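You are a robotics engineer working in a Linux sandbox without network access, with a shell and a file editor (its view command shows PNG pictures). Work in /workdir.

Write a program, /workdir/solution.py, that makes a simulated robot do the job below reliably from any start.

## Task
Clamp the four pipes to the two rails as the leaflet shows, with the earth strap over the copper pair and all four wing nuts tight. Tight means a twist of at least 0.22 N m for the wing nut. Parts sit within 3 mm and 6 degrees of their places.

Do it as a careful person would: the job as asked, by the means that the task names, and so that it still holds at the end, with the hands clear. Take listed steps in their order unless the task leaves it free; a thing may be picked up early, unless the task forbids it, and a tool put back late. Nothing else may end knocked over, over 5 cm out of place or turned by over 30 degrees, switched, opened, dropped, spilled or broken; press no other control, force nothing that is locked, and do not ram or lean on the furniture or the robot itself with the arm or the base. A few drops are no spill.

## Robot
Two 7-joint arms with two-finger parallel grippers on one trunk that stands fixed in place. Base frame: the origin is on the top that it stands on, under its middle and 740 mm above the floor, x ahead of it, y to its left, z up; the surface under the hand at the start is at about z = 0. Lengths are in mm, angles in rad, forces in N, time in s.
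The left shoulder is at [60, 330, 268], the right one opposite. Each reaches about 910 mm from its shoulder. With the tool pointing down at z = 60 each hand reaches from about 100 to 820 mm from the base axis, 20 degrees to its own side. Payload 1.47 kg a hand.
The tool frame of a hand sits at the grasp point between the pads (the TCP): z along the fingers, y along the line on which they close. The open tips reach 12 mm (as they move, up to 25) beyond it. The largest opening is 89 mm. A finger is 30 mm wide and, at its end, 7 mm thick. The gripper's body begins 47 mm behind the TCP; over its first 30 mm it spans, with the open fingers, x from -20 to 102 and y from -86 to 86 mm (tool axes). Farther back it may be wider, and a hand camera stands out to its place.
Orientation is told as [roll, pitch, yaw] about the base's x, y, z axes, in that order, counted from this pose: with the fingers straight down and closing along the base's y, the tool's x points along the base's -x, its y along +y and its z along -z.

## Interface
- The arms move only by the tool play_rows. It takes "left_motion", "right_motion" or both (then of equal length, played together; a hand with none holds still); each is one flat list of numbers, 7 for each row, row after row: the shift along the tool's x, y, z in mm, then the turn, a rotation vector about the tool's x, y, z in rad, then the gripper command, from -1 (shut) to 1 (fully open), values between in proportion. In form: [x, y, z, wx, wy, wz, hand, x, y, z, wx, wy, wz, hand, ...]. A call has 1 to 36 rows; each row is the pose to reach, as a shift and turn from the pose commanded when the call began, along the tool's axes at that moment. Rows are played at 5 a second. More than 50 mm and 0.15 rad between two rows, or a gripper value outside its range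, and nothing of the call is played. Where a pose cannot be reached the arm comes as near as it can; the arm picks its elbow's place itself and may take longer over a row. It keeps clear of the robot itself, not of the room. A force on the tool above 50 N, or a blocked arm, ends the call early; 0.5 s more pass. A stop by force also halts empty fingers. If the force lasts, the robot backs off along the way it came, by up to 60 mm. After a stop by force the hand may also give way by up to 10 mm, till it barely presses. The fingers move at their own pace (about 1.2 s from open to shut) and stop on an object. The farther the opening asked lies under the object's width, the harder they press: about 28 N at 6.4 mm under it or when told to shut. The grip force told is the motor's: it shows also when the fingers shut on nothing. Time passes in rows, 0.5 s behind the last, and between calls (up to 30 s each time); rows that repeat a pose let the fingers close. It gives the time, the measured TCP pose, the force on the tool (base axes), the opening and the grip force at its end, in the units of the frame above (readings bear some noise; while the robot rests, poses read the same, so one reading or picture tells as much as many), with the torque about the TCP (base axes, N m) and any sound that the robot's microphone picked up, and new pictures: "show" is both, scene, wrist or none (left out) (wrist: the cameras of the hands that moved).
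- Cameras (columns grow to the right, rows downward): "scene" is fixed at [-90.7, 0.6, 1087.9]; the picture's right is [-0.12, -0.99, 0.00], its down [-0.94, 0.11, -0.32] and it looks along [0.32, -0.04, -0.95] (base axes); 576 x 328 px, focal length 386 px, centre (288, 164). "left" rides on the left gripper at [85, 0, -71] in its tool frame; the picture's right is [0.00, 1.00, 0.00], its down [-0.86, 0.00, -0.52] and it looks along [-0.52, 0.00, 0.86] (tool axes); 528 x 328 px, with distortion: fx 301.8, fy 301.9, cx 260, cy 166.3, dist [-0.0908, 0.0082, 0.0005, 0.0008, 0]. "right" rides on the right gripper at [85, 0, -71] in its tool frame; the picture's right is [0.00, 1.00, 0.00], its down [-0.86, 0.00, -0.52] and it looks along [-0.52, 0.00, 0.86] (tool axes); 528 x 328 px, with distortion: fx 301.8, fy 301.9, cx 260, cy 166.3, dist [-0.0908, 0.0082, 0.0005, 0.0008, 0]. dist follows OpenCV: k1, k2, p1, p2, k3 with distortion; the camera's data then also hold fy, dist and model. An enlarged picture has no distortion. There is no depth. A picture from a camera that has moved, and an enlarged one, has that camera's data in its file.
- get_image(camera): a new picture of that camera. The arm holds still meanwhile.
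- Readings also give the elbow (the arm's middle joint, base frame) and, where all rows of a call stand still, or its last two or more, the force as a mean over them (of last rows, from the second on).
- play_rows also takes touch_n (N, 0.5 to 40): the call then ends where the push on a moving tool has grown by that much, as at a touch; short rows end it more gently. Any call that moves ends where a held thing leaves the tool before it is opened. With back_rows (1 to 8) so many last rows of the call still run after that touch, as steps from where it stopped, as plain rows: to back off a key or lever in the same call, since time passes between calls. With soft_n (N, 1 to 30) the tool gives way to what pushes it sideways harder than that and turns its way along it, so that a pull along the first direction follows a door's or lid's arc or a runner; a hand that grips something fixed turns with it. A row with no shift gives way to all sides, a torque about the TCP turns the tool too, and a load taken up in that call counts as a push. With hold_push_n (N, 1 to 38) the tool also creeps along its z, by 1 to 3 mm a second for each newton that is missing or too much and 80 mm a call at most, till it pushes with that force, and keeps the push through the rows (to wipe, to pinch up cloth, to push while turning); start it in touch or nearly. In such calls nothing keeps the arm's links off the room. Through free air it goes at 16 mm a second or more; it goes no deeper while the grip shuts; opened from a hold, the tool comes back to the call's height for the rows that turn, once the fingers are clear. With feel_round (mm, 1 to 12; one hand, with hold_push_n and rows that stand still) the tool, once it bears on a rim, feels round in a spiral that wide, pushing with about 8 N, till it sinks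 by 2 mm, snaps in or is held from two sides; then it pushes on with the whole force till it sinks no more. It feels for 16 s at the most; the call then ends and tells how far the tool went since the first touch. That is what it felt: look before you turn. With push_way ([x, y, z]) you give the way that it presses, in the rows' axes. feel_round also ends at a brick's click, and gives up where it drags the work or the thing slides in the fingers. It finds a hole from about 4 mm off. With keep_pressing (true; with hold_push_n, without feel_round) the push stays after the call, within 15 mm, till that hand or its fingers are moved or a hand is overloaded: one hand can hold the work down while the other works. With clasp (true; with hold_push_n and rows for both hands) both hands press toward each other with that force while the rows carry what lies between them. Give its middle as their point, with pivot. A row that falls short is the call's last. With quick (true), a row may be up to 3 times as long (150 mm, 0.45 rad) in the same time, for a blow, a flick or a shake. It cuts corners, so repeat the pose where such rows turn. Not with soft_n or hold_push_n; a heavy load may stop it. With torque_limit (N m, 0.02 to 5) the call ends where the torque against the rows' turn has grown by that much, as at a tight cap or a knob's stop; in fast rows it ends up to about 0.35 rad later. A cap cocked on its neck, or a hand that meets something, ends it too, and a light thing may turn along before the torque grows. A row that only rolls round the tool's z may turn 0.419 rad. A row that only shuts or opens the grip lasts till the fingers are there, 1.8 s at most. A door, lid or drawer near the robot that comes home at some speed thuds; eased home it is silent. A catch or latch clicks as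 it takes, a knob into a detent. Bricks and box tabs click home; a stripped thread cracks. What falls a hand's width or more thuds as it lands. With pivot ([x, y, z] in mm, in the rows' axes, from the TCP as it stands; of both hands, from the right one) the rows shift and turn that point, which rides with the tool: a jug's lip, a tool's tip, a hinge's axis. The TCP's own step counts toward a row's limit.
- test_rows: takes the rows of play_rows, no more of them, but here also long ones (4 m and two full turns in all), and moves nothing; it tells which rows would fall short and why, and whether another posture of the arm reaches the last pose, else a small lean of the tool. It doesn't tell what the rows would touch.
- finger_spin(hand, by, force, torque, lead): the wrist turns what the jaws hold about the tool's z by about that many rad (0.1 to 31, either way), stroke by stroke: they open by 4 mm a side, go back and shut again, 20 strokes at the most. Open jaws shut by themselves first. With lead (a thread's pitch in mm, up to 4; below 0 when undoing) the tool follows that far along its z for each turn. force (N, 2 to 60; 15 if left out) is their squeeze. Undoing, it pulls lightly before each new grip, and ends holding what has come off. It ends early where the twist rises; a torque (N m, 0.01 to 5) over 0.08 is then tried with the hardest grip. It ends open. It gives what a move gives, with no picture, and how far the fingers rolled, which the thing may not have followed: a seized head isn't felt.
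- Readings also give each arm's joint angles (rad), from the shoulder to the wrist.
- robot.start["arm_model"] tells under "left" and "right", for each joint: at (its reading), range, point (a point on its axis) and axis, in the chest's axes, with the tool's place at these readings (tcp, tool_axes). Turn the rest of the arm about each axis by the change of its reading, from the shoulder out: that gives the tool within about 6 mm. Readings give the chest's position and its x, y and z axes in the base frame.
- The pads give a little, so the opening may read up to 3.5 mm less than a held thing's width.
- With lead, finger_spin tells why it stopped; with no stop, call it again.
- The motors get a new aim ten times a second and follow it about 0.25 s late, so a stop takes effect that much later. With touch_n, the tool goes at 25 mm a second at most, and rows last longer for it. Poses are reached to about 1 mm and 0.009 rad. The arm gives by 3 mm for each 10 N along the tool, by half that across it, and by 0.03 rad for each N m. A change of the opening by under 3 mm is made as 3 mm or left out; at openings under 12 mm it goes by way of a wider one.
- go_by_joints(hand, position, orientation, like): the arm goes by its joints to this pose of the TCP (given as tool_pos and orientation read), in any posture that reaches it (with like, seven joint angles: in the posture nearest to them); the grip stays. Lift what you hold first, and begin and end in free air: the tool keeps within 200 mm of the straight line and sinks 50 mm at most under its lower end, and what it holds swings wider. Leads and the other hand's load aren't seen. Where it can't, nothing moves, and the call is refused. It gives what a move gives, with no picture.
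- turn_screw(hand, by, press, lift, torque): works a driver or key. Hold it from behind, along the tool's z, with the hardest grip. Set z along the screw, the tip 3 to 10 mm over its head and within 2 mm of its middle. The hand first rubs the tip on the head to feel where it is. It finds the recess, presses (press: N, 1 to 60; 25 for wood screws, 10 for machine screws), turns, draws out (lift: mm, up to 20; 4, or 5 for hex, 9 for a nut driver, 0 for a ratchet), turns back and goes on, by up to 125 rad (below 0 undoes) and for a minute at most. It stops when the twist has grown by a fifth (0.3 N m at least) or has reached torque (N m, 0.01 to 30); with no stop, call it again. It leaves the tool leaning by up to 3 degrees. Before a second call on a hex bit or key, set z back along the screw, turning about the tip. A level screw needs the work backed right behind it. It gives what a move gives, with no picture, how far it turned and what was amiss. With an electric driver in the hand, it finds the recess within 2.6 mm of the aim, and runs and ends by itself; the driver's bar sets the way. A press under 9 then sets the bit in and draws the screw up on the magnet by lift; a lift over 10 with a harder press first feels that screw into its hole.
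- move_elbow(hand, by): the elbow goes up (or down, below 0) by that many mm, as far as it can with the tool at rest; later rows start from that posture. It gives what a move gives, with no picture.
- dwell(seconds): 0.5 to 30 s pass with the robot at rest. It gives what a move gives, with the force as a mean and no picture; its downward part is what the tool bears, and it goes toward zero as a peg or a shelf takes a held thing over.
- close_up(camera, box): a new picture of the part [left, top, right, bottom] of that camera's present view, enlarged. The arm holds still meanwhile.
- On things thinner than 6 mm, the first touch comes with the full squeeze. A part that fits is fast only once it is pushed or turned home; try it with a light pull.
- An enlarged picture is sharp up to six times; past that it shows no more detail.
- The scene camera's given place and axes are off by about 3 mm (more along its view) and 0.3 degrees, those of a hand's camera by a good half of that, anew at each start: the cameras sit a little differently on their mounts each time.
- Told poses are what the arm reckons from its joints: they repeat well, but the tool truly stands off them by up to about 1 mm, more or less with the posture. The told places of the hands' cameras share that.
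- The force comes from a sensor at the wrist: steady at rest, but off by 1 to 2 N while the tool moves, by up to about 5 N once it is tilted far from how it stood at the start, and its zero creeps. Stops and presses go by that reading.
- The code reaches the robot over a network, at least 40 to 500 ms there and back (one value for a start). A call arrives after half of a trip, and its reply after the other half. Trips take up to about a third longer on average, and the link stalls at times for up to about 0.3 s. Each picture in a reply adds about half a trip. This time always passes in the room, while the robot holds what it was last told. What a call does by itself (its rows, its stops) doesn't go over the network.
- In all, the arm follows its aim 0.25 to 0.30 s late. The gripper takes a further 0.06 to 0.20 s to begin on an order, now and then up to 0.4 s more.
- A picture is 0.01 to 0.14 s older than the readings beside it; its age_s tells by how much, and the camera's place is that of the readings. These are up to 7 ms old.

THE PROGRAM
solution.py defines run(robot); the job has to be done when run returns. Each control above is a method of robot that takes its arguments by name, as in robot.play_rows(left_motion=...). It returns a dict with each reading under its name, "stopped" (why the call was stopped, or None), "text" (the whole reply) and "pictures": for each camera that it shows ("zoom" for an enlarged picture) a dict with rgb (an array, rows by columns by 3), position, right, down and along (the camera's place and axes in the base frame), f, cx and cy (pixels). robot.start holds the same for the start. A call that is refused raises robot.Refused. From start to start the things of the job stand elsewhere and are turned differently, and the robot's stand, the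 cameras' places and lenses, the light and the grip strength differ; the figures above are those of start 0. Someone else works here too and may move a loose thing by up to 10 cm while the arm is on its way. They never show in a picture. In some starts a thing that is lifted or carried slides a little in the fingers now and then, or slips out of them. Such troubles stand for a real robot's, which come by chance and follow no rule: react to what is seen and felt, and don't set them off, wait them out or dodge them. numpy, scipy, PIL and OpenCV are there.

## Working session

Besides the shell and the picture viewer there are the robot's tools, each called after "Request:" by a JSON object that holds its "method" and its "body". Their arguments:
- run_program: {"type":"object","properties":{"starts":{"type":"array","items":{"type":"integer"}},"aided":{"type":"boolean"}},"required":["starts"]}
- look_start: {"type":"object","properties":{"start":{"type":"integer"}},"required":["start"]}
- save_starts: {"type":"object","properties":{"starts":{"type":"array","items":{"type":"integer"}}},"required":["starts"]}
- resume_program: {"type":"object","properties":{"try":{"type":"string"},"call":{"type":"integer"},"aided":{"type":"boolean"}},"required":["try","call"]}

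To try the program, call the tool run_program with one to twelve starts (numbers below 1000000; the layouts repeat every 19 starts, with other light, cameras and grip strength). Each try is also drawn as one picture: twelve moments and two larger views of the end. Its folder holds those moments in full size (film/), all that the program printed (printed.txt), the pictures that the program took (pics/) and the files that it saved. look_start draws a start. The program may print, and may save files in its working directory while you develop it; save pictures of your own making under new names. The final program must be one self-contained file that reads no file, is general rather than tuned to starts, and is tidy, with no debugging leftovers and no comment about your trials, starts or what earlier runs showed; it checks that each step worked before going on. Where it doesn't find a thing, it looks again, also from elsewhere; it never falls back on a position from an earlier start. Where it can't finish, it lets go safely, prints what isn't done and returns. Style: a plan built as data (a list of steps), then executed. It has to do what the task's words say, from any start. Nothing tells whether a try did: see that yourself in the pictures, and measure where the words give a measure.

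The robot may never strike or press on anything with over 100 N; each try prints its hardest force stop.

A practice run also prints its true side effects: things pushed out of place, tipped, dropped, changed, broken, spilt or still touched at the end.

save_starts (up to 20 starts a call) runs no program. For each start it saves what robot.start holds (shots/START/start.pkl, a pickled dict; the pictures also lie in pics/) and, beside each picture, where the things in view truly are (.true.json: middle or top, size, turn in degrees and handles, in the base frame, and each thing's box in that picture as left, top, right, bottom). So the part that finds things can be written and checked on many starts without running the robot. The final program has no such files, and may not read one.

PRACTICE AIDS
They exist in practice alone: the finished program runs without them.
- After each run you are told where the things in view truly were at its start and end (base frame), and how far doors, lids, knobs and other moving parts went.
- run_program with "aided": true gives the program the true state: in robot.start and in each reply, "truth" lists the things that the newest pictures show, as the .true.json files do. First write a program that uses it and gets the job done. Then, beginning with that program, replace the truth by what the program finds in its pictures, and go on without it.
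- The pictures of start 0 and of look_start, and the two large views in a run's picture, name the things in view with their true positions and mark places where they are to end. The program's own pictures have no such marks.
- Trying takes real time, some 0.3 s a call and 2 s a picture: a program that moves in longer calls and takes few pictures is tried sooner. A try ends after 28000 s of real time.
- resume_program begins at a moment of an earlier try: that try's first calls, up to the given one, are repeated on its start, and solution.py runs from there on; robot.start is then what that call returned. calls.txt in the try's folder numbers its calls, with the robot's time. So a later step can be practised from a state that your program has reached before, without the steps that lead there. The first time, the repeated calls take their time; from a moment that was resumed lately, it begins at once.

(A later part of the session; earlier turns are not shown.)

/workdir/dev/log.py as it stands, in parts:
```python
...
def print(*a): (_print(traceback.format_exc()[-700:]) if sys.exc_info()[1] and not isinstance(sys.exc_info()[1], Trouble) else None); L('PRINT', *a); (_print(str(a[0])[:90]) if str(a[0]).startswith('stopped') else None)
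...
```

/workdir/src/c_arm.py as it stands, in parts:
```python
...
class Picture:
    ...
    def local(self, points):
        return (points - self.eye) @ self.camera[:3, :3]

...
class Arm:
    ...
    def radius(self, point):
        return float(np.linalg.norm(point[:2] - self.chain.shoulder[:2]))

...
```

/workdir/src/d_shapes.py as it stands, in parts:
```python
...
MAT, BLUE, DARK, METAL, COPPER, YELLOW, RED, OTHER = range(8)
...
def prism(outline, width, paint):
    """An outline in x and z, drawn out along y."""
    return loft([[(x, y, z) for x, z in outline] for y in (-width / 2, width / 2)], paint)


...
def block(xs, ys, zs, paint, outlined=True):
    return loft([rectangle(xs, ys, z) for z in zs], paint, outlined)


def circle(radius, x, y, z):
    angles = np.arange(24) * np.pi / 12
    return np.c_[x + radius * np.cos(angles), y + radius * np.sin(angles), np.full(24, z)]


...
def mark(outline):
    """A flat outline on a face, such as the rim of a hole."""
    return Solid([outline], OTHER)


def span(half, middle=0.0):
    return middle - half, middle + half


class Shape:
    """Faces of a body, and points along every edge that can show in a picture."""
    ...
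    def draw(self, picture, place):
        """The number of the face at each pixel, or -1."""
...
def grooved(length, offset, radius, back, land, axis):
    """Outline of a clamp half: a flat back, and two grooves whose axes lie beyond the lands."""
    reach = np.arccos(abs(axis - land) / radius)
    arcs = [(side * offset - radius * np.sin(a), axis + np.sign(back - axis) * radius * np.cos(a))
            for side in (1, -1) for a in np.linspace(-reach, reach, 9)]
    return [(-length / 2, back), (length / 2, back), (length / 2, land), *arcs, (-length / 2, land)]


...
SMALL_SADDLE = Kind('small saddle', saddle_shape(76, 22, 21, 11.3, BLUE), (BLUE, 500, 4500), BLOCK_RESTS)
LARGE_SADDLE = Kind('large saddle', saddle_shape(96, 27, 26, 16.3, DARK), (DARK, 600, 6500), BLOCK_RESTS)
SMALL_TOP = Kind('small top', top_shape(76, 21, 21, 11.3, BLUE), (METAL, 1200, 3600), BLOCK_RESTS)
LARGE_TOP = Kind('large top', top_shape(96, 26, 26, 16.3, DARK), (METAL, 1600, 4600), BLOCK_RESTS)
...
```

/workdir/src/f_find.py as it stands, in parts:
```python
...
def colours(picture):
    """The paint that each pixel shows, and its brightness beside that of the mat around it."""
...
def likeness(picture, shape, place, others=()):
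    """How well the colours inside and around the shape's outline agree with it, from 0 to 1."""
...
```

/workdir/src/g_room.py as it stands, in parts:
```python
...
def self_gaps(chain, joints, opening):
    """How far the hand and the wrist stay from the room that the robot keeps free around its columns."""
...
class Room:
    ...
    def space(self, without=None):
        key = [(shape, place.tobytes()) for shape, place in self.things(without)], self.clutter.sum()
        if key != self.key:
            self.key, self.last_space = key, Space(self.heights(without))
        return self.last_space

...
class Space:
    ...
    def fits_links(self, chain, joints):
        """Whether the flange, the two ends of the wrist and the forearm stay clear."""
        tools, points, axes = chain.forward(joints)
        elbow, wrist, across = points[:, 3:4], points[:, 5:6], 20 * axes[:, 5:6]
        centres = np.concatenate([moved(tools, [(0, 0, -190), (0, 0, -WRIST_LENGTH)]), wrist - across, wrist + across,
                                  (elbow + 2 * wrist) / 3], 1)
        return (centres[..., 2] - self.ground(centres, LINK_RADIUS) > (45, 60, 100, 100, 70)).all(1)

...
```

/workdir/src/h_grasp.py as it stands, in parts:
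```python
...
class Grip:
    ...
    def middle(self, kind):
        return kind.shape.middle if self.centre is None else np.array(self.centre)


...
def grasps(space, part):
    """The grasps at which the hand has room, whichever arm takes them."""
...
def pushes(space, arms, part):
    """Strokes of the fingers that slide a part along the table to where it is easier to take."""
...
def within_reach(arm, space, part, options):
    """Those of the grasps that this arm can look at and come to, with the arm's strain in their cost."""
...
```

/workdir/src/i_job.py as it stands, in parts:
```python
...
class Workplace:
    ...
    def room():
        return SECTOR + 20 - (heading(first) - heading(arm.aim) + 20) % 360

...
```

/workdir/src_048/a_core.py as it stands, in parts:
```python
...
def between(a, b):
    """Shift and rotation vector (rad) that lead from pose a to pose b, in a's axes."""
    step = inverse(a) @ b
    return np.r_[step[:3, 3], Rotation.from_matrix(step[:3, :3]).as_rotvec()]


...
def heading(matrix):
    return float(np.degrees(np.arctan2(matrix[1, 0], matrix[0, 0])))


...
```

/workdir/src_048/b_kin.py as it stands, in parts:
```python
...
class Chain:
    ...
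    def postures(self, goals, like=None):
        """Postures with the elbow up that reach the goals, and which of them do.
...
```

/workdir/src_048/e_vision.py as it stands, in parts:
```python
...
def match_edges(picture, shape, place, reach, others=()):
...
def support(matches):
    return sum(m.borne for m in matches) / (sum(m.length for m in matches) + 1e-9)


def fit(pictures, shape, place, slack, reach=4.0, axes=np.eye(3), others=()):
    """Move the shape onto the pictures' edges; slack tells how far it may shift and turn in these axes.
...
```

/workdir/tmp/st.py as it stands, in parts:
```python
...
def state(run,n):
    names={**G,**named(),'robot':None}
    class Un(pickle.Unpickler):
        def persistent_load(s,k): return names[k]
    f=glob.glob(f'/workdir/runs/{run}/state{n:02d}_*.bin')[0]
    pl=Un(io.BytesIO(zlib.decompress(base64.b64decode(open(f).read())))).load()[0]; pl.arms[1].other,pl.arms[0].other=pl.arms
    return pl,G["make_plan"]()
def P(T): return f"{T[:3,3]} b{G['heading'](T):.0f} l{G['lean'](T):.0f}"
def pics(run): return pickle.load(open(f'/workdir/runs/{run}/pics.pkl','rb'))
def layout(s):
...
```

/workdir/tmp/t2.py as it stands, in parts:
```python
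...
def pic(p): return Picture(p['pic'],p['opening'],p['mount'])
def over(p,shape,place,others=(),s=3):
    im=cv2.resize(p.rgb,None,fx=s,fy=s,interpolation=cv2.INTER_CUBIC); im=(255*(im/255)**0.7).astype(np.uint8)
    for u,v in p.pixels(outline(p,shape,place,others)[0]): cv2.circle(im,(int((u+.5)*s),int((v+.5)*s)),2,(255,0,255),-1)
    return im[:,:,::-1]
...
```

```bash
cd /workdir/tmp && cat > t8.py <<'E'
from st import *
import sys
def why(place,xy):
    part=min(place.room.loose,key=lambda p:np.linalg.norm(p.middle[:2]-xy)); space=place.room.space(without=part)
    print(part.kind.name,part.middle,'yaw',round(heading(part.place)),'axis',part.place[:3,2])
    for name,opts in (('grasp',grasps(space,part)),('push',pushes(space,place.arms,part))):
        for arm in place.arms:
            if not opts: continue
            T=np.array([o.tool for o in opts]); J,r=arm.chain.postures(T); op=np.array([o.grip.opening for o in opts])
            g=np.array([self_gaps(arm.chain,J[i:i+1],op[i])[0] for i in range(len(J))]); l=space.fits_links(arm.chain,J)
            w=within_reach(arm,space,part,opts)
            print(' ',name,arm.side,'n',len(opts),'ik',r.sum(),'links',(r&l).sum(),'gap',(r&l&(g>-3)).sum(),'gap10',(r&l&(g>10)).sum(),'kept',len(w))
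            for o in sorted(w,key=lambda o:o.cost)[:4]: print('      ',o.grip.width,P(o.tool),round(o.cost,1),np.round(o.push),self_gaps(arm.chain,o.posture[None],o.grip.opening).round(),o.posture)
if __name__=='__main__':
    for run,n,xy in (('050_start1',4,(157,305)),('050_start1',20,(157,305)),('050_start15',4,(150,-381)),('050_start15',4,(233,-389))):
        print(run,n); why(state(run,n)[0],xy)
    for s in range(19):
        if s==12: continue
        pl,_=layout(s)
        print(s,[(p.kind.name[:7],int(min(a.radius(p.middle) for a in pl.arms)),p.middle[:2].round().tolist()) for p in pl.room.loose if p.quality>.7 and min(a.radius(p.middle) for a in pl.arms)<145])
E
python3 t8.py
```

```text
050_start1 4
wing nut [157.  305.2   6.8] yaw -8 axis [-0.1 -1.  -0.2]
  grasp left n 212 ik 177 links 113 gap 15 gap10 2 kept 2
       21 [167.5 303.8  29.5] b-8 l20 18.0 [0 0 0] [12.] [ 2.5 -0.3 -2.2  2.7  2.9 -0.6 -2.7]
       21 [169.7 301.   33.6] b178 l31 22.8 [0 0 0] [-3.] [ 0.3 -0.3  0.   3.  -0.1  1.  -2.8]
  grasp right n 212 ik 174 links 101 gap 12 gap10 3 kept 1
       21 [169.7 301.   33.6] b178 l31 22.9 [0 0 0] [-3.] [ 1.2  0.8  0.   1.5  0.7  0.9 -2.3]
  push left n 40 ik 38 links 22 gap 5 gap10 1 kept 4
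       15 [156.  280.1  34.4] b-98 l41 44.3 [ 14. 104.   0.] [-1.] [-0.1 -0.2  0.   3.   0.4  1.  -2.3]
       15 [156.  280.1  34.4] b82 l41 44.8 [13. 94.  0.] [-1.] [-0.1 -0.2  0.   3.   0.4  1.   0.9]
       15 [167.9 276.1  33.4] b97 l52 57.6 [-13. 104.   0.] [10.] [-0.2  0.1  0.   2.8  0.4  1.1  1. ]
       15 [167.9 276.1  33.4] b-83 l52 58.0 [-13. 104.   0.] [10.] [-0.2  0.1  0.   2.8  0.4  1.1 -2.1]
  push right n 40 ik 23 links 23 gap 3 gap10 0 kept 0
050_start1 20
wing nut [157.  305.2   6.8] yaw -8 axis [-0.1 -1.  -0.2]
  grasp left n 212 ik 177 links 113 gap 15 gap10 2 kept 0
  grasp right n 212 ik 174 links 101 gap 12 gap10 3 kept 0
  push left n 48 ik 47 links 18 gap 4 gap10 0 kept 0
  push right n 48 ik 36 links 36 gap 10 gap10 0 kept 2
       15 [169.6 335.8  30.4] b67 l30 33.1 [ -76. -180.    0.] [4.] [ 1.3  0.9  0.   1.3  0.6  1.  -0.3]
       15 [169.6 335.8  30.4] b-113 l30 34.0 [ -76. -180.    0.] [4.] [1.3 0.9 0.  1.3 0.6 1.  2.8]
050_start15 4
wing nut [ 148.8 -383.2    6.8] yaw 8 axis [ 0.1 -1.  -0.2]
  grasp left n 214 ik 99 links 28 gap 0 gap10 0 kept 0
  grasp right n 214 ik 191 links 120 gap 17 gap10 0 kept 6
       39 [ 150.5 -395.8   28.7] b-82 l45 14.3 [0 0 0] [0.] [-1.1 -0.   0.   2.9  0.3  1.1  0.1]
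       31.7 [ 144.3 -383.4   29.1] b-34 l20 15.4 [0 0 0] [6.] [ 1.7 -0.3 -2.2  2.8  2.9 -0.6 -2.7]
       31.7 [ 148.1 -388.3   33.4] b156 l46 18.9 [0 0 0] [3.] [-0.7 -0.   0.   2.8  0.1  1.1  2.9]
       21 [ 162.2 -383.8   33.6] b-166 l31 21.1 [0 0 0] [5.] [-0.3 -0.3  0.   3.  -0.1  1.   2.7]
  push left n 154 ik 12 links 12 gap 0 gap10 0 kept 0
  push right n 154 ik 148 links 84 gap 51 gap10 28 kept 22
       0 [ 163.6 -354.2   29. ] b-22 l15 30.7 [ -58. -144.    0.] [10.] [ 1.7 -0.2 -1.8  2.8  2.9 -0.6 -2.6]
       15 [ 161.4 -358.3   34.3] b-112 l41 33.5 [ -58. -144.    0.] [-3.] [-0.7 -0.2  0.   3.   0.3  1.   0.9]
       15 [ 161.4 -358.3   34.3] b68 l41 34.0 [ -58. -144.    0.] [-3.] [-0.7 -0.2  0.   3.   0.3  1.  -2.3]
       0 [ 115.8 -406.6   29.6] b-67 l45 34.9 [51. 22.  0.] [-2.] [-1.1 -0.   0.   2.9  0.1  1.1  0. ]
050_start15 4
wing nut [ 231.1 -392.2    6.8] yaw 25 axis [ 0.4 -0.9 -0.2]
  grasp left n 52 ik 12 links 0 gap 0 gap10 0 kept 0
  grasp right n 52 ik 47 links 38 gap 21 gap10 18 kept 16
       31.7 [ 221.7 -392.1   28.2] b-17 l0 13.1 [0 0 0] [18.] [ 1.1 -0.1 -1.3  2.8  2.9 -0.4 -2.8]
       31.7 [ 228.4 -394.1   28.2] b163 l0 13.6 [0 0 0] [4.] [ 1.2 -0.1 -1.5  2.8  2.9 -0.4  0.3]
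       21 [ 226.6 -394.3   28.6] b-155 l0 16.1 [0 0 0] [24.] [ 1.2 -0.1 -1.4  2.8  2.9 -0.4 -0.4]
       31.7 [ 220.9 -394.8   29.7] b-17 l10 16.2 [0 0 0] [27.] [-1.5  0.1  0.8  2.8 -2.9 -0.4  2.4]
  push left n 7 ik 6 links 4 gap 0 gap10 0 kept 0
  push right n 7 ik 7 links 7 gap 4 gap10 2 kept 4
       0 [ 233.9 -359.9   28.6] b-5 l0 29.8 [ -17. -194.    0.] [21.] [ 1.3 -0.1 -1.4  2.8  2.9 -0.4 -2.8]
       0 [ 234.2 -356.7   29.6] b-5 l15 30.1 [ -17. -194.    0.] [28.] [ 1.3  0.1 -1.   2.7  2.9 -0.4 -2.5]
       0 [ 233.9 -359.9   28.6] b175 l0 30.7 [ -17. -194.    0.] [-0.] [ 1.3 -0.1 -1.4  2.8  2.9 -0.4  0.3]
       0 [ 234.2 -356.7   29.6] b175 l15 31.6 [ -17. -194.    0.] [-1.] [-1.8 -0.1  2.1  2.7  2.9 -0.4  0.7]
0 [('wing nu', 98, [30.0, -236.0])]
1 [('wing nu', 100, [157.0, 305.0]), ('wing nu', 112, [137.0, 248.0])]
2 []
3 []
4 [('wing nu', 109, [79.0, 222.0])]
5 [('wing nu', 85, [84.0, 412.0])]
6 [('earth s', 124, [161.0, -257.0]), ('small t', 127, [66.0, -458.0])]
7 [('wing nu', 110, [166.0, 362.0])]
8 [('wing nu', 103, [44.0, -228.0]), ('wing nu', 117, [92.0, -443.0])]
9 [('wing nu', 106, [128.0, 248.0])]
10 [('earth s', 140, [133.0, 209.0])]
11 [('earth s', 139, [198.0, 351.0])]
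13 [('small t', 140, [140.0, -214.0]), ('wing nu', 121, [179.0, 303.0])]
14 []
15 [('wing nu', 103, [149.0, -383.0])]
16 [('wing nu', 144, [193.0, -275.0]), ('wing nu', 124, [107.0, -446.0])]
17 [('wing nu', 129, [142.0, -230.0])]
18 [('wing nu', 135, [39.0, -464.0]), ('wing nu', 130, [120.0, -446.0])]
```

```bash
cd /workdir && cat tmp/res.sh tmp/mk.sh; cat dev/e15.py | head -50; grep -n -E "PICK|PUSH|SET DOWN|inspect|PRINT" runs/050_start5/log.txt | sed -n '/done: large saddle on the far/,/done: room/p' | cut -c1-200;  grep survey runs/050_start5/log.txt | grep -o "wing nut[^;]*" | head -5 | tr '\n' ';'
```

```text
#!/bin/bash
# tmp/res.sh RUN NN [extra [count]]: append resume from state NN of that run; prints the call number
f=$(ls /workdir/runs/$1/state$2_*.bin); echo "_resume('$(cat $f)', ${3:-0}, ${4:-99})" >> /workdir/solution.py; echo call $(basename $f .bin | cut -d_ -f2)
#!/bin/bash
cd /workdir; for f in src/[a-z]_*.py; do python3 -c "import sys;print(open('$f').read().rstrip()+'\n\n')"; done | python3 -c "import sys;print(sys.stdin.read().rstrip())" > solution.py
for f in "$@"; do cat dev/$f.py >> solution.py; done
python3 -c "compile(open('solution.py').read(),'s','exec')"; wc -l solution.py

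def run(robot):
    raw = robot
    np.set_printoptions(precision=2)
    class R: start = {**raw.start, **MODEL}; Refused = raw.Refused
    arm = Arm(R, 'right'); arm.robot = raw
    def J(q, tag=''):
        q = np.array(q, float); T = arm.chain.forward(q[None])[0][0]
        ang = Rotation.from_matrix((T @ LEVEL)[:3, :3]).as_euler('xyz'); q0 = arm.joints
        pts = arm.chain.forward(np.linspace(q0, q, 30))[0][:, :3, 3]
        dev = np.linalg.norm(pts - np.linspace(pts[0], pts[-1], 30), axis=1).max(); sink = min(pts[0, 2], pts[-1, 2]) - pts[:, 2].min()
        try:
            d = arm.read(raw.go_by_joints(hand='right', position=T[:3, 3].tolist(), orientation=ang.tolist(), like=q.tolist()))
            L(tag, 'OK', q, P(T), 'got', arm.joints - q, f'dev{dev:.0f} sink{sink:.0f}', d['clock']); return True
        except raw.Refused as e:
            L(tag, 'NO', q, P(T), f'dev{dev:.0f} sink{sink:.0f}', str(e)[:400]); return False
    L(arm.chain.axes[1], Chain(R.start, 'left').axes[1])
    goal = downward((226.3, -214.4, 153), -90); (post,), ok = arm.chain.postures(goal, arm.chain.postures(raised(goal, -100))[0]); L('goal', post, ok)
    def walk(*stops, tag=''):
        for stop in stops:
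            for q in np.linspace(arm.joints, stop, int(np.linalg.norm(stop - arm.joints) / 0.7) + 2)[1:]: J(q, tag)
    walk(post, tag='direct')
    _LOG.flush()
MODEL = {'arm_model': {'left': {'at': [0.89239, -0.03944, 0.09041, 1.65562, 0.00314, 1.52472, -2.1581], 'range': [[-3.05433, 3.05433], [-2.02458, 2.05949], [-3.05433, 3.05433], [-0.05236, 3.15905], [-3.05433, 3.05433], [-1.65806, 3.10669], [-3.05433, 3.05433]], 'point': [[60.0, 330.0, 0.0], [60.0, 330.0, 0.0], [52.8, 339.0, 292.8], [81.9, 295.3, 294.9], [273.4, 7.6, 356.7], [273.4, 7.6, 356.7], [315.7, -55.7, 259.7]], 'axis': [[0.0, 0.0, -1.0], [0.7785, 0.6276, 0.0], [0.0247, -0.0307, -0.9992], [0.832, 0.5548, 0.0036], [-0.5543, 0.8311, 0.0456], [0.8319, 0.5549, 0.0004], [-0.0006, 0.0003, 1.0]], 'slides': [False, False, False, False, False, False, False], 'tcp': [315.8, -55.7, 109.9], 'tool_axes': [[-1.0, -0.0009, -0.0006], [-0.0009, 1.0, -0.0003], [0.0006, -0.0003, -1.0]]}, 'right': {'at': [-1.21632, -0.24853, -0.0288, 1.86454, -0.00681, 1.52489, 1.89805], 'range': [[-3.05433, 3.05433], [-2.02458, 2.05949], [-3.05433, 3.05433], [-0.05236, 3.15905], [-3.05433, 3.05433], [-1.65806, 3.10669], [-3.05433, 3.05433]], 'point': [[60.0, -330.0, 0.0], [60.0, -330.0, 0.0], [35.0, -262.4, 284.0], [51.2, -310.6, 296.9], [161.7, -638.2, 358.8], [161.7, -638.2, 358.8], [186.1, -710.2, 261.9]], 'axis': [[0.0, 0.0, 1.0], [0.9378, 0.3471, 0.0], [-0.0854, 0.2307, 0.9693], [0.9471, 0.3207, 0.0071], [0.3207, -0.9461, -0.0453], [0.9471, 0.3211, 0.0003], [0.0004, -0.0005, -1.0]], 'slides': [False, False, False, False, False, False, False], 'tcp': [186.2, -710.3, 112.1], 'tool_axes': [[-1.0, 0.0004, -0.0004], [0.0004, 1.0, -0.0005], [0.0004, -0.0005, -1.0]]}}}
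65:[297|212] PRINT done: large saddle on the far rail
66:[316|223] inspect wing nut [447.4   3.7   6.5] moved [-1.9 -1.6 -0.3] q0.70 up-0.16 
67:[318|225] PICK wing nut left w 21 [447.4   3.7  28.9] b-4 l0 cost 24.1 relay
69:[325|230] PRINT room beside the plate: the fingers shut on 16 mm instead of 21 mm
70:[345|241] inspect wing nut [447.9  -0.4   6.5] moved [ 0.5 -4.1  0.1] q0.65 up-0.18 
71:[349|244] PUSH wing nut right [447.9  -0.4   6.5] [447.5 -36.5  28.9] b-1 l0 by [ 0.6 55.   0. ] cost 38.0
76:[373|258] inspect wing nut [448.6  11.3   6.5] moved [ 0.3  0.4 -0.2] q0.69 up-0.18 
77:[376|260] PUSH wing nut left [448.6  11.3   6.5] [446.9  43.7  28.9] b3 l0 by [  10.2 -184.7    0. ] cost 19.0
83:[407|274] PRINT done: room beside the plate
wing nut [ 85. 412.] 0.93;wing nut [132. 174.] 0.93;wing nut [449.   5.] 0.89;wing nut [ 32. 174.] 0.72;wing nut [405. 753.] 0.41;
```

```bash
cd /workdir && grep -n -E "PICK|PUSH|SET DOWN|inspect|PRINT|SEARCH|found" runs/050_start16/log.txt | sed -n '/done: earth/,$p' | cut -c1-200 | head -36; grep -E "SET DOWN" runs/050_start16/log.txt; ls runs/050_start16 | grep -E "^v0(7[5-9]|8)" | tr '\n' ' '
```

```text
186:[714|557] PRINT done: earth strap over the copper pair
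187:[732|565] inspect wing nut [ 234.7 -690.3   10.5] moved [-6.1 -0.8 -0. ] q0.80 up1.00 
188:[735|567] PICK wing nut right w 4 [ 234.7 -690.3   36.4] b-90 l0 cost 3.0 direct
200:[760|589] PRINT done: wing nut on the near small top
220:[947|662] PRINT done: wing nut on the near small top tight
221:[959|668] inspect wing nut [ 104.6 -444.4    6.6] moved [-2.8  1.1 -0.2] q0.87 up-0.18 
222:[963|670] PICK wing nut right w 39 [ 106.2 -453.8   29.3] b-80 l30 cost 13.7 relay
226:[986|685] SET DOWN [ 319.9 -530.7   10.6]
227:[998|693] inspect wing nut [ 314.4 -533.7   10.5] moved [-5.5 -2.9 -0. ] q0.72 up1.00 
228:[1000|695] PICK wing nut right w 4 [ 314.4 -533.7   36.3] b-60 l0 cost 2.8 direct
238:[1028|717] PRINT done: wing nut on the far small top
254:[1162|762] PRINT done: wing nut on the far small top tight
255:[1172|768] PRINT wing nut on the near large top: the wing nut isn't where it was seen
256:[1172|768] SEARCH wing nut [402.8 409.8   6.8]
257:[1315|813] found [ 345. 1053.] q0.59 u-0.2; [ 274. -614.] q0.70 u1.0
258:[1322|817] inspect wing nut [ 273.7 -614.8   10.6] moved [-0.3 -0.3 -0. ] q0.73 up1.00 
259:[1326|819] PICK wing nut right w 4 [ 273.7 -614.8   36.1] b-59 l0 cost 3.0 direct
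269:[1350|839] PRINT done: wing nut on the near large top
288:[1499|885] PRINT done: wing nut on the near large top tight
289:[1499|885] SEARCH wing nut [ 340.8 -310.2   -0. ]
290:[1519|893] found [ 345. 1053.] q0.59 u-0.2
291:[1519|893] PRINT wing nut on the far large top: no wing nut is to be had
292:[1519|893] SEARCH wing nut [ 340.8 -310.2   -0. ]
293:[1540|901] found [ 345. 1053.] q0.59 u-0.2
294:[1540|901] PRINT wing nut on the far large top: no wing nut is to be had
295:[1540|901] SEARCH wing nut [ 340.8 -310.2   -0. ]
296:[1560|909] found [ 345. 1053.] q0.59 u-0.2
297:[1560|909] PRINT wing nut on the far large top: no wing nut is to be had
298:[1560|909] SEARCH wing nut [ 340.8 -310.2   -0. ]
299:[1581|917] found [ 345. 1053.] q0.59 u-0.2
300:[1581|917] PRINT wing nut on the far large top: no wing nut is to be had
301:[1581|917] SEARCH wing nut [ 340.8 -310.2   -0. ]
302:[1601|925] found [ 345. 1053.] q0.59 u-0.2
303:[1601|925] PRINT wing nut on the far large top: no wing nut is to be had
304:[1601|925] SEARCH wing nut [ 340.8 -310.2   -0. ]
305:[1622|933] found [ 345. 1053.] q0.59 u-0.2
[272|203] SET DOWN [ 400.  -610.5   10.6]
[309|227] SET DOWN [ 280.6 -609.7   10.6]
[420|311] SET DOWN [ 240.9 -689.5   10.6]
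[986|685] SET DOWN [ 319.9 -530.7   10.6]
v0762_nut.jpg v0817_insp.jpg v0823_load.jpg v0829_stud.jpg v0832_stud.jpg v0833_load.jpg v0844_nut.jpg v0885_nut.jpg 
```

```bash
cd /workdir && grep -n -E "PICK|PUSH|SET DOWN|inspect|PRINT|SEARCH|found|load " runs/050_start12/log.txt | sed -n '/done: large top on the near/,$p' | grep -v "done:" | cut -c1-170 | head -70; cat runs/0[45]*/log.txt | grep "inspect wing" | grep -o "q0\.[0-9]" | sort | uniq -c
```

```text
140:[591|415] inspect large top [ 114.5 -435.9   13. ] moved [-1.2 -1.3  0.1] q0.96 up1.00 
141:[595|417] PICK large top right w 30.0 [ 102.7 -443.    35.1] b31 l45 cost 12.7 relay
143:[600|421]   load [-1.2  0.   0.8 -0.   0.2  0. ] borne 0.92 w29.9 
145:[602|422] PRINT large top on the far rail: the large top slipped out of the fingers
146:[602|422] SEARCH large top [ 222.2 -521.1   75.4]
147:[604|424] found [ 147. -497.] q0.81 u1.0
149:[622|435] inspect large top [ 146.7 -497.3   13.2] moved [ 0.  -0.1  0.2] q0.97 up1.00 
150:[624|437] PICK large top right w 30.0 [ 146.7 -497.3   40.9] b-141 l0 cost 5.8 direct
152:[629|441]   load [-0.6 -0.2  0.5  0.  -0.1  0.1] borne 0.97 w29.9 
154:[631|443] PRINT large top on the far rail: the large top slipped out of the fingers
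155:[631|443] SEARCH large top [ 319.6 -562.9  132.6]
156:[644|451] found [ 305. -541.] q0.83 u0.0
157:[652|455] PRINT large top on the far rail: the large top isn't where it was seen
158:[652|455] SEARCH large top [ 304.7 -541.2   15. ]
159:[719|477] found [ 305. -541.] q0.87 u0.0
160:[726|480] PRINT large top on the far rail: the large top isn't where it was seen
161:[726|480] SEARCH large top [ 304.8 -541.4   15. ]
162:[921|559] found 
163:[921|559] SEARCH large top [ 341.3 -109.8   -0. ]
164:[958|571] found [ 305. -541.] q0.85 u0.0
166:[965|574] PRINT large top on the far rail: the large top isn't where it was seen
167:[965|574] SEARCH large top [ 304.9 -541.    15. ]
168:[1157|653] found 
169:[1157|653] SEARCH large top [ 341.3 -109.8   -0. ]
170:[1194|665] found [ 304. -540.] q0.73 u-0.0
172:[1202|668] PRINT large top on the far rail: the large top isn't where it was seen
173:[1202|668] SEARCH large top [ 304.2 -540.1   15. ]
174:[1223|676] found [ 305. -541.] q0.86 u0.0
175:[1226|679] PRINT large top on the far rail: the large top isn't where it was seen
176:[1226|679] SEARCH large top [ 304.9 -541.1   15. ]
177:[1424|758] found 
179:[1438|764] PRINT large top on the far rail: the large top isn't where it was seen
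180:[1438|764] SEARCH large top [ 221.8 -211.2   48. ]
181:[1467|774] found [ 304. -540.] q0.75 u0.0
183:[1475|778] inspect large top [ 305.  -539.9   14.4] moved [ 1.2  0.6 -0.6] q0.57 up0.01 
184:[1477|780] PICK large top right w 26.0 [ 300.1 -547.3   49.1] b-123 l30 cost 20.4 relay
186:[1482|784]   load [ 1.1  0.9 -0.2  0.  -0.1  0.1] borne 0.73 w26.0 
188:[1497|794] SET DOWN [ 400.2 -449.8   13. ]
189:[1503|798] inspect large top [ 398.9 -433.1   14.9] moved [-1.3 16.8  1.9] q0.58 up0.03 
190:[1506|801] PICK large top right w 26.0 [ 398.9 -433.1   41.1] b2 l0 cost 11.7 relay
192:[1512|805]   load [ 1.4 -0.5 -0.2 -0.2 -0.1  0.7] borne 0.83 w26.0 
194:[1524|812] SET DOWN [ 400.1 -449.8   13. ]
195:[1528|816] inspect large top [ 409.2 -436.5   14.8] moved [ 9.1 13.3  1.8] q0.56 up0.03 
196:[1532|819] PICK large top right w 26.0 [ 409.2 -436.5   41.1] b-31 l0 cost 13.7 relay
198:[1537|823]   load [ 1.5 -0.4 -0.2 -0.2 -0.3  0.5] borne 0.70 w26.0 
200:[1549|830] SET DOWN [ 400.6 -449.7   13. ]
201:[1554|834] PRINT large top on the far rail: the large top isn't where it was seen
202:[1554|834] SEARCH large top [ 400.6 -449.7   13. ]
203:[1556|836] found [ 410. -435.] q0.87 u0.0
204:[1562|840] inspect large top [ 410.1 -434.3   14.8] moved [-0.   0.6 -0.2] q0.64 up0.03 
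205:[1564|842] PICK large top right w 26.0 [ 410.1 -434.3   41.1] b-30 l0 cost 15.7 relay
207:[1569|846]   load [ 0.9 -0.6 -0.2 -0.2 -0.2  0.8] borne 0.71 w26.0 
209:[1583|855] SET DOWN [ 400.  -409.9   13. ]
210:[1588|859] inspect large top [ 407.5 -399.    15. ] moved [ 7.5 10.9  2. ] q0.56 up0.01 
211:[1592|862] PICK large top right w 26.0 [ 407.5 -399.    41.1] b-29 l0 cost 17.7 relay
213:[1597|866]   load [ 1.  -0.7 -0.2 -0.2 -0.3  0.6] borne 0.72 w26.0 
215:[1612|875] SET DOWN [ 399.9 -370.4   13. ]
216:[1616|879] inspect large top [ 394.  -382.5   13.2] moved [ -5.9 -12.1   0.2] q0.98 up1.00 
217:[1619|881] PICK large top right w 30.0 [ 394.  -382.5   41.3] b-30 l0 cost 2.3 direct
219:[1624|885]   load [ 0.3 -0.1  0.4  0.  -0.5  0.1] borne 0.99 w29.9 
222:[1632|896]   load [ 0.   0.   0.1 -0.   0.1  0. ] borne 0.96 w29.9 
228:[1647|907] inspect earth strap [ 82.6 181.4  10. ] moved [-0.5  0.2 -0. ] q0.78 up1.00 
229:[1649|909] PICK earth strap right w 22 [ 82.6 181.4  32.1] b162 l0 cost 2.5 direct
231:[1655|913]   load [ 0.   0.1 -0.  -0.   0.5 -0.1] borne 0.82 w22.1 
234:[1663|923]   load [ 0.1 -0.   0.3  0.  -0.2  0.1] borne 0.83 w22.1 
241:[1689|938] inspect wing nut [118.3 -63.7   6.8] moved [-1.4  1.5  0. ] q0.88 up-0.17 
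242:[1692|940] PICK wing nut left w 39 [118.  -72.5  24.7] b-92 l0 cost 6.1 relay
244:[1698|944]   load [-0.2  0.  -0.6  0.3  0.2  0.1] borne 0.96 w38.9 
246:[1716|955] SET DOWN [480.  250.   10.6]
247:[1730|964] inspect wing nut [476.8 243.1  10.5] moved [-3.2 -6.9 -0. ] q0.56 up1.00 
     23 q0.5
     60 q0.6
     93 q0.7
    110 q0.8
     27 q0.9
```

```bash
cd /workdir && cat tmp/v.py; python3 tmp/v.py 050_start12 778 798 816 784 964 840
```

```text
"""v.py RUN n1 n2 ... : montage of raw pictures by call number -> tmp/a.png"""
import sys,pickle,cv2,numpy as np
ps={p['n']:p for p in pickle.load(open(f'/workdir/runs/{sys.argv[1]}/pics.pkl','rb'))}
ims=[]
for n in sys.argv[2:]:
    k=min(ps,key=lambda k:abs(k-int(n))); im=cv2.resize(ps[k]['pic']['rgb'][:,:,:3],(528,328))[:,:,::-1].copy()
    cv2.putText(im,str(k),(4,20),0,0.7,(0,255,255),2); ims.append(im)
c=3 if len(ims)>4 or len(ims)==3 else min(2,len(ims))
while len(ims)%c: ims.append(ims[0]*0)
cv2.imwrite('/workdir/tmp/a.png',np.vstack([np.hstack(ims[i:i+c]) for i in range(0,len(ims),c)]))
```

View /workdir/tmp/a.png

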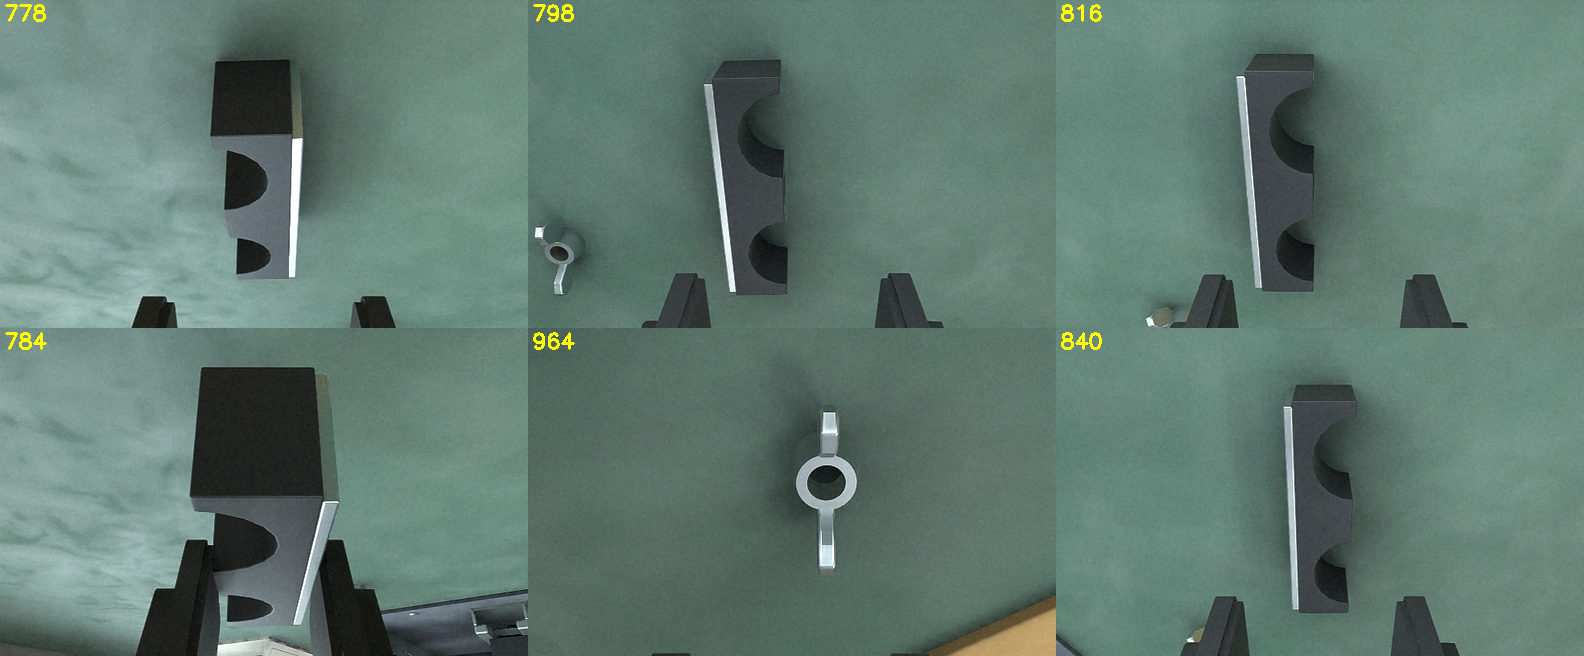

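```bash
cd /workdir/tmp && cat t2.py; cat > t9.py <<'E'
from t2 import *
ps={p['n']:p for p in pics('050_start12')}
ims=[]
for n in (778,798,816,784):
    p=ps[n]; pc=pic(p); pl=p['place']; sh=LARGE_TOP.shape
    pl2,b=fit([pc],sh,pl,(2,2,2,2,2,2),2)
    print(n,b,likeness(pc,sh,pl2),np.bincount(colours(pc)[sh.draw(pc,pl2)>=0],minlength=7), between(pl,pl2))
    ims.append(over(pc,sh,pl2))
cv2.imwrite('a.png',cv2.resize(np.hstack([i[:,150:380] for i in ims]),None,fx=1.6,fy=1.6,interpolation=cv2.INTER_CUBIC))
E
python3 t9.py
```

```text
from st import *
ps={p['n']:p for p in pics('036_start24')}
def pic(p): return Picture(p['pic'],p['opening'],p['mount'])
def over(p,shape,place,others=(),s=3):
    im=cv2.resize(p.rgb,None,fx=s,fy=s,interpolation=cv2.INTER_CUBIC); im=(255*(im/255)**0.7).astype(np.uint8)
    for u,v in p.pixels(outline(p,shape,place,others)[0]): cv2.circle(im,(int((u+.5)*s),int((v+.5)*s)),2,(255,0,255),-1)
    return im[:,:,::-1]
if __name__=='__main__':
    p=pic(ps[202]); s=sight(p,LARGE_SADDLE,(215,-367,0),14,range(4)); print(s.quality,s.middle,s.place[2,:3], fit([p],LARGE_SADDLE.shape,s.place,(1,1,.3,.3,.3,1),2)[1], likeness(p,LARGE_SADDLE.shape,s.place))
    cv2.imwrite('a.png',over(p,LARGE_SADDLE.shape,s.place))
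778 0.7676177656562394 0.7282736572890026 [2578    0 7935 6337    0    0    0] [-0.2 -0.3  0.  -0.  -0.  -0. ]
798 0.7743074058372315 0.756619628983669 [1377    0 7231 5369    0    0    0] [ 0.2 -0.4 -0.1 -0.  -0.   0. ]
816 0.7160843702908978 0.7573731622731249 [1577    0 7305 5327    0    0    0] [ 0.1 -0.3 -0.  -0.   0.   0. ]
784 0.7668891729665014 0.7897841195551081 [ 3315     0 19847  8574     0     0     0] [ 0.2  0.1 -0.   0.  -0.   0. ]
```

View /workdir/tmp/a.png

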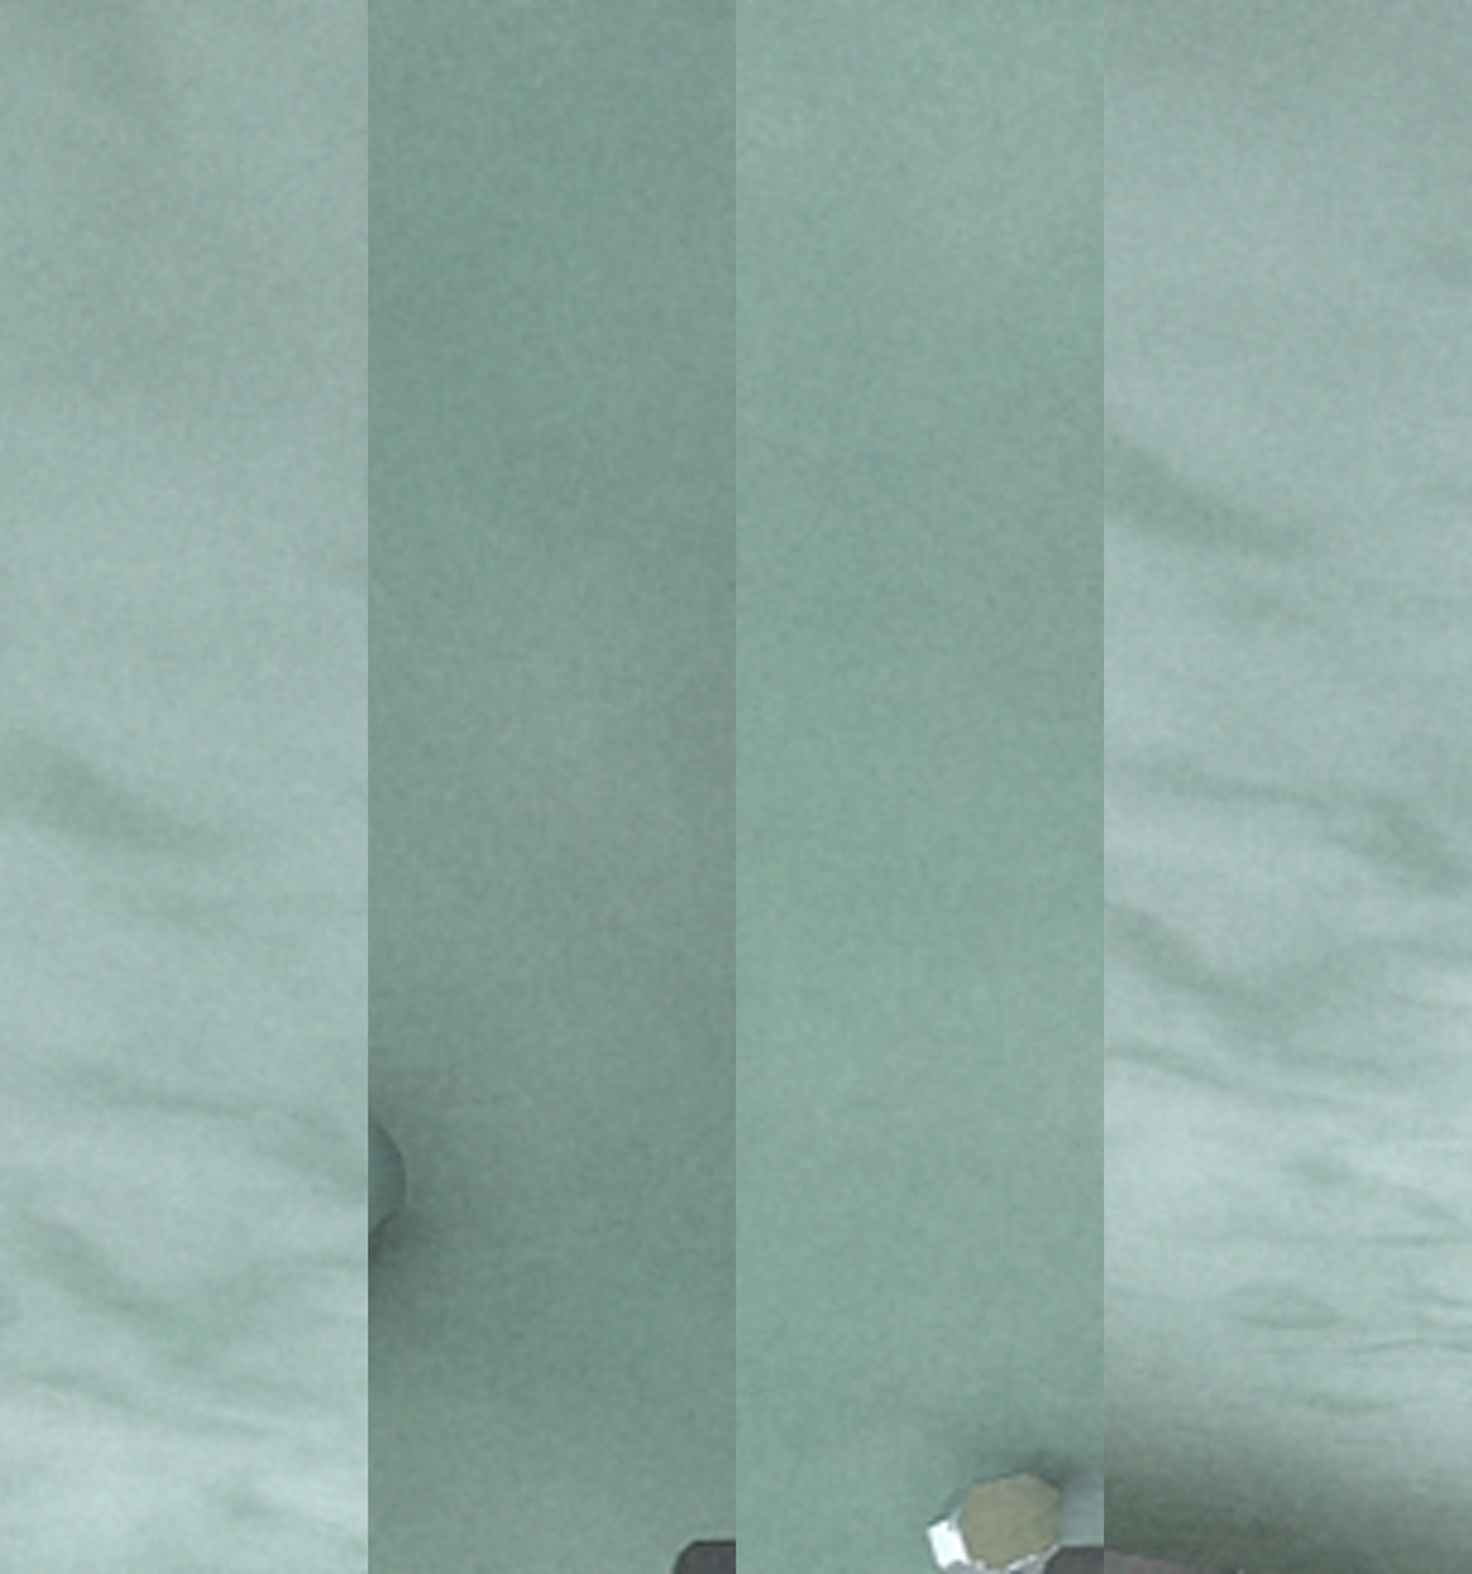

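```bash
cd /workdir/tmp && sed -i 's/^cv2.imwrite.*/cv2.imwrite("a.png",cv2.resize(np.hstack([i[120:930,500:1000] for i in ims[:2]]),None,fx=.9,fy=.9,interpolation=cv2.INTER_AREA))/' t9.py && python3 t9.py >/dev/null
```

```text
(no output)
```

View /workdir/tmp/a.png

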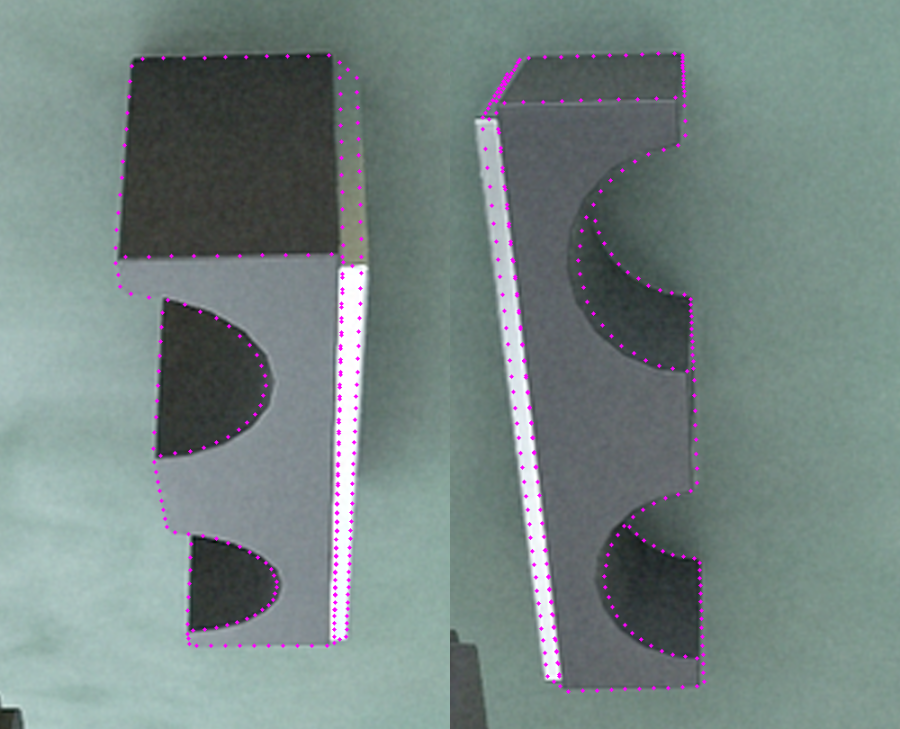

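```bash
cd /workdir/tmp && cat > t9.py <<'E'
from t2 import *
ps={p['n']:p for p in pics('050_start12')}
P_=[(pic(ps[n]),ps[n]['place']) for n in (778,798,816,784,805,823,840,846,859)]
def mk(length=96,height=26,offset=26,radius=16.3,thick=2,axis=-1,inset=2,w=30,wp=14.8):
    return Shape([prism(grooved(length, offset, radius, height - thick, 0, axis), w, DARK),
                  block(span(length / 2 - inset), span(wp), (height - thick, height), METAL),
                  mark(circle(4.8, 0, 0, height)), mark(circle(4.8, 0, 0, 0)[::-1])], 2.5)
def score(**k):
    sh=mk(**k); tot=[]
    for pc,pl in P_:
        p2,b=fit([pc],sh,pl,(2,2,.5,1,1,2),1.5); m=match_edges(pc,sh,p2,0.5); tot.append((b,m.votes.sum()/m.length))
    return np.mean(tot,0)
best=dict(length=96,height=26,offset=26,radius=16.3,thick=2,axis=-1,inset=2,w=30,wp=14.8); s=score(**best); print(s.round(3).tolist())
for step in (0.5,0.5,0.25):
    for k in best:
        for d in (step,-step):
            while True:
                t={**best,k:best[k]+d}
                if t['axis']>0: break
                n=score(**t)
                if n[1]>s[1]: best,s=t,n
                else: break
    print(best,s.round(3).tolist())
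E
time python3 t9.py; grep -h "confirm" ../runs/050_*/log.txt | awk '{print}' | head -0; for r in ../runs/050_start1[0-8]; do grep -B1 "done: .* top on" $r/log.txt | grep confirm | cut -d']' -f2,3 | head -4 | tr '\n' '|'; echo; done | head -3; grep -h -B2 "done: .* top on" ../runs/050_start1[13]/log.txt | grep seated | cut -c1-60
```

```text
[0.732, 1.095]
{'length': 96, 'height': 25.0, 'offset': 26, 'radius': 16.8, 'thick': 2, 'axis': -1, 'inset': 2, 'w': 30, 'wp': 14.8} [0.831, 1.464]
{'length': 96, 'height': 25.0, 'offset': 26, 'radius': 16.8, 'thick': 2, 'axis': -1, 'inset': 2, 'w': 30, 'wp': 14.8} [0.831, 1.464]
{'length': 96, 'height': 25.0, 'offset': 26, 'radius': 16.55, 'thick': 2, 'axis': -0.75, 'inset': 2, 'w': 30, 'wp': 15.05} [0.838, 1.494]
   confirm [-1.7 -0.1  0.2  0.1  0.9  0.2] 0.80 |   confirm [ 1.3  0.8 -0.1 -0.  -1.  -0.1] 0.80 |   confirm [-0.9  0.  -0.  -0.   0.9  0. ] 0.88 |   confirm [ 1.6  0.3  0.5 -0.1 -0.8  0. ] 0.82 |
   confirm [-1.   0.1  0.   0.1  0.8  0. ] 0.82 |   confirm [-1.6  0.9  0.3  0.1  0.8  0. ] 0.81 |   confirm [ 1.6 -0.8 -0.1 -0.1 -1.  -0.3] 0.89 |   confirm [-1.   0.   0.2  0.2  0.9 -0.2] 0.86 |
   confirm [ 1.1  0.7  0.9  0.1 -1.  -0.1] 0.83 |   confirm [-0.8  0.1 -0.8  0.1  1.1 -0.1] 0.88 |   confirm [-0.2 -0.3  0.2  0.1  0.8 -0.3] 0.94 |   confirm [-0.7 -0.4 -0.3 -0.   0.7 -0.4] 0.91 |
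[483|357]   seated -0.3 [0.4 0.4 2.5]
[533|392]   seated -0.9 [-0.4  0.4  0.4]
[570|423]   seated -0.2 [0.3 0.2 0.4]
[601|451]   seated 0.0 [ 0.  -0.9  0.4]
[537|383]   seated 0.2 [-0.2  0.   0.1]
[587|422]   seated -1.1 [ 0.1  0.3 -0.4]
[623|453]   seated -0.1 [ 0.  -0.2  0. ]
[650|480]   seated -0.4 [ 0.  -0.2  0. ]
real	0m5.375s
user	0m5.386s
sys	0m0.175s
```

```bash
cd /workdir/tmp && cat > t9.py <<'E'
from t2 import *
import sys
big=sys.argv[1]=='L'; K=LARGE_TOP if big else SMALL_TOP
P_=[]
for run in ('050_start12','050_start11','050_start13','050_start17'):
    for p in pics(run):
        if p.get('tag') in ('insp','conf','load') and (p['tag']!='load' or p['load'][0]==K.name):
            pc=pic(p); sup={k:support([match_edges(pc,k.shape,p['place'],.6)]) for k in (LARGE_TOP,SMALL_TOP,LARGE_SADDLE,SMALL_SADDLE)}
            if max(sup,key=sup.get) is K and sup[K]>.6: P_.append((pc,p['place']))
print(len(P_)); P_=P_[::1+len(P_)//30]
def mk(length,height,offset,radius,thick,axis,inset,w,wp,hole):
    return Shape([prism(grooved(length, offset, radius, height - thick, 0, axis), w, DARK),
                  block(span(length / 2 - inset), span(wp), (height - thick, height), METAL),
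                  mark(circle(hole, 0, 0, height)), mark(circle(hole, 0, 0, 0)[::-1])], 2.5)
def score(**k):
    sh=mk(**k); tot=[]
    for pc,pl in P_:
        p2,b=fit([pc],sh,pl,(2,2,2,1,1,2),1.5); m=match_edges(pc,sh,p2,0.5); tot.append((b,m.votes.sum()/m.length/(pc.focal/pc.local(p2[:3,3])[2]/max(2,.5*pc.focal/pc.local(p2[:3,3])[2]))**2))
    return np.mean(tot,0)
best=dict(length=96,height=26,offset=26,radius=16.3,thick=2,axis=-1,inset=2,w=30,wp=14.8,hole=4.8)
if not big: best.update(length=76,height=21,offset=21,radius=11.3)
print(score(**best).round(3).tolist()); best.update(thick=3,axis=-.5); s=score(**best); print(s.round(3).tolist())
for step in (0.5,0.25):
    for k in best:
        for d in (step,-step):
            while True:
                t={**best,k:best[k]+d}
                if t['axis']>0: break
                n=score(**t)
                if n[1]>s[1]: best,s=t,n
                else: break
    print(best,s.round(3).tolist())
E
python3 t9.py L & python3 t9.py S > o1.txt; wait; cat o1.txt
```

```text
Traceback (most recent call last):
  File "/workdir/tmp/t9.py", line 7, in <module>
    if p.get('tag') in ('insp','conf','load') and (p['tag']!='load' or p['load'][0]==K.name):
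                                                                       ~~~~~~~~~^^^
TypeError: 'NoneType' object is not subscriptable
Traceback (most recent call last):
  File "/workdir/tmp/t9.py", line 7, in <module>
    if p.get('tag') in ('insp','conf','load') and (p['tag']!='load' or p['load'][0]==K.name):
                                                                       ~~~~~~~~~^^^
TypeError: 'NoneType' object is not subscriptable
```

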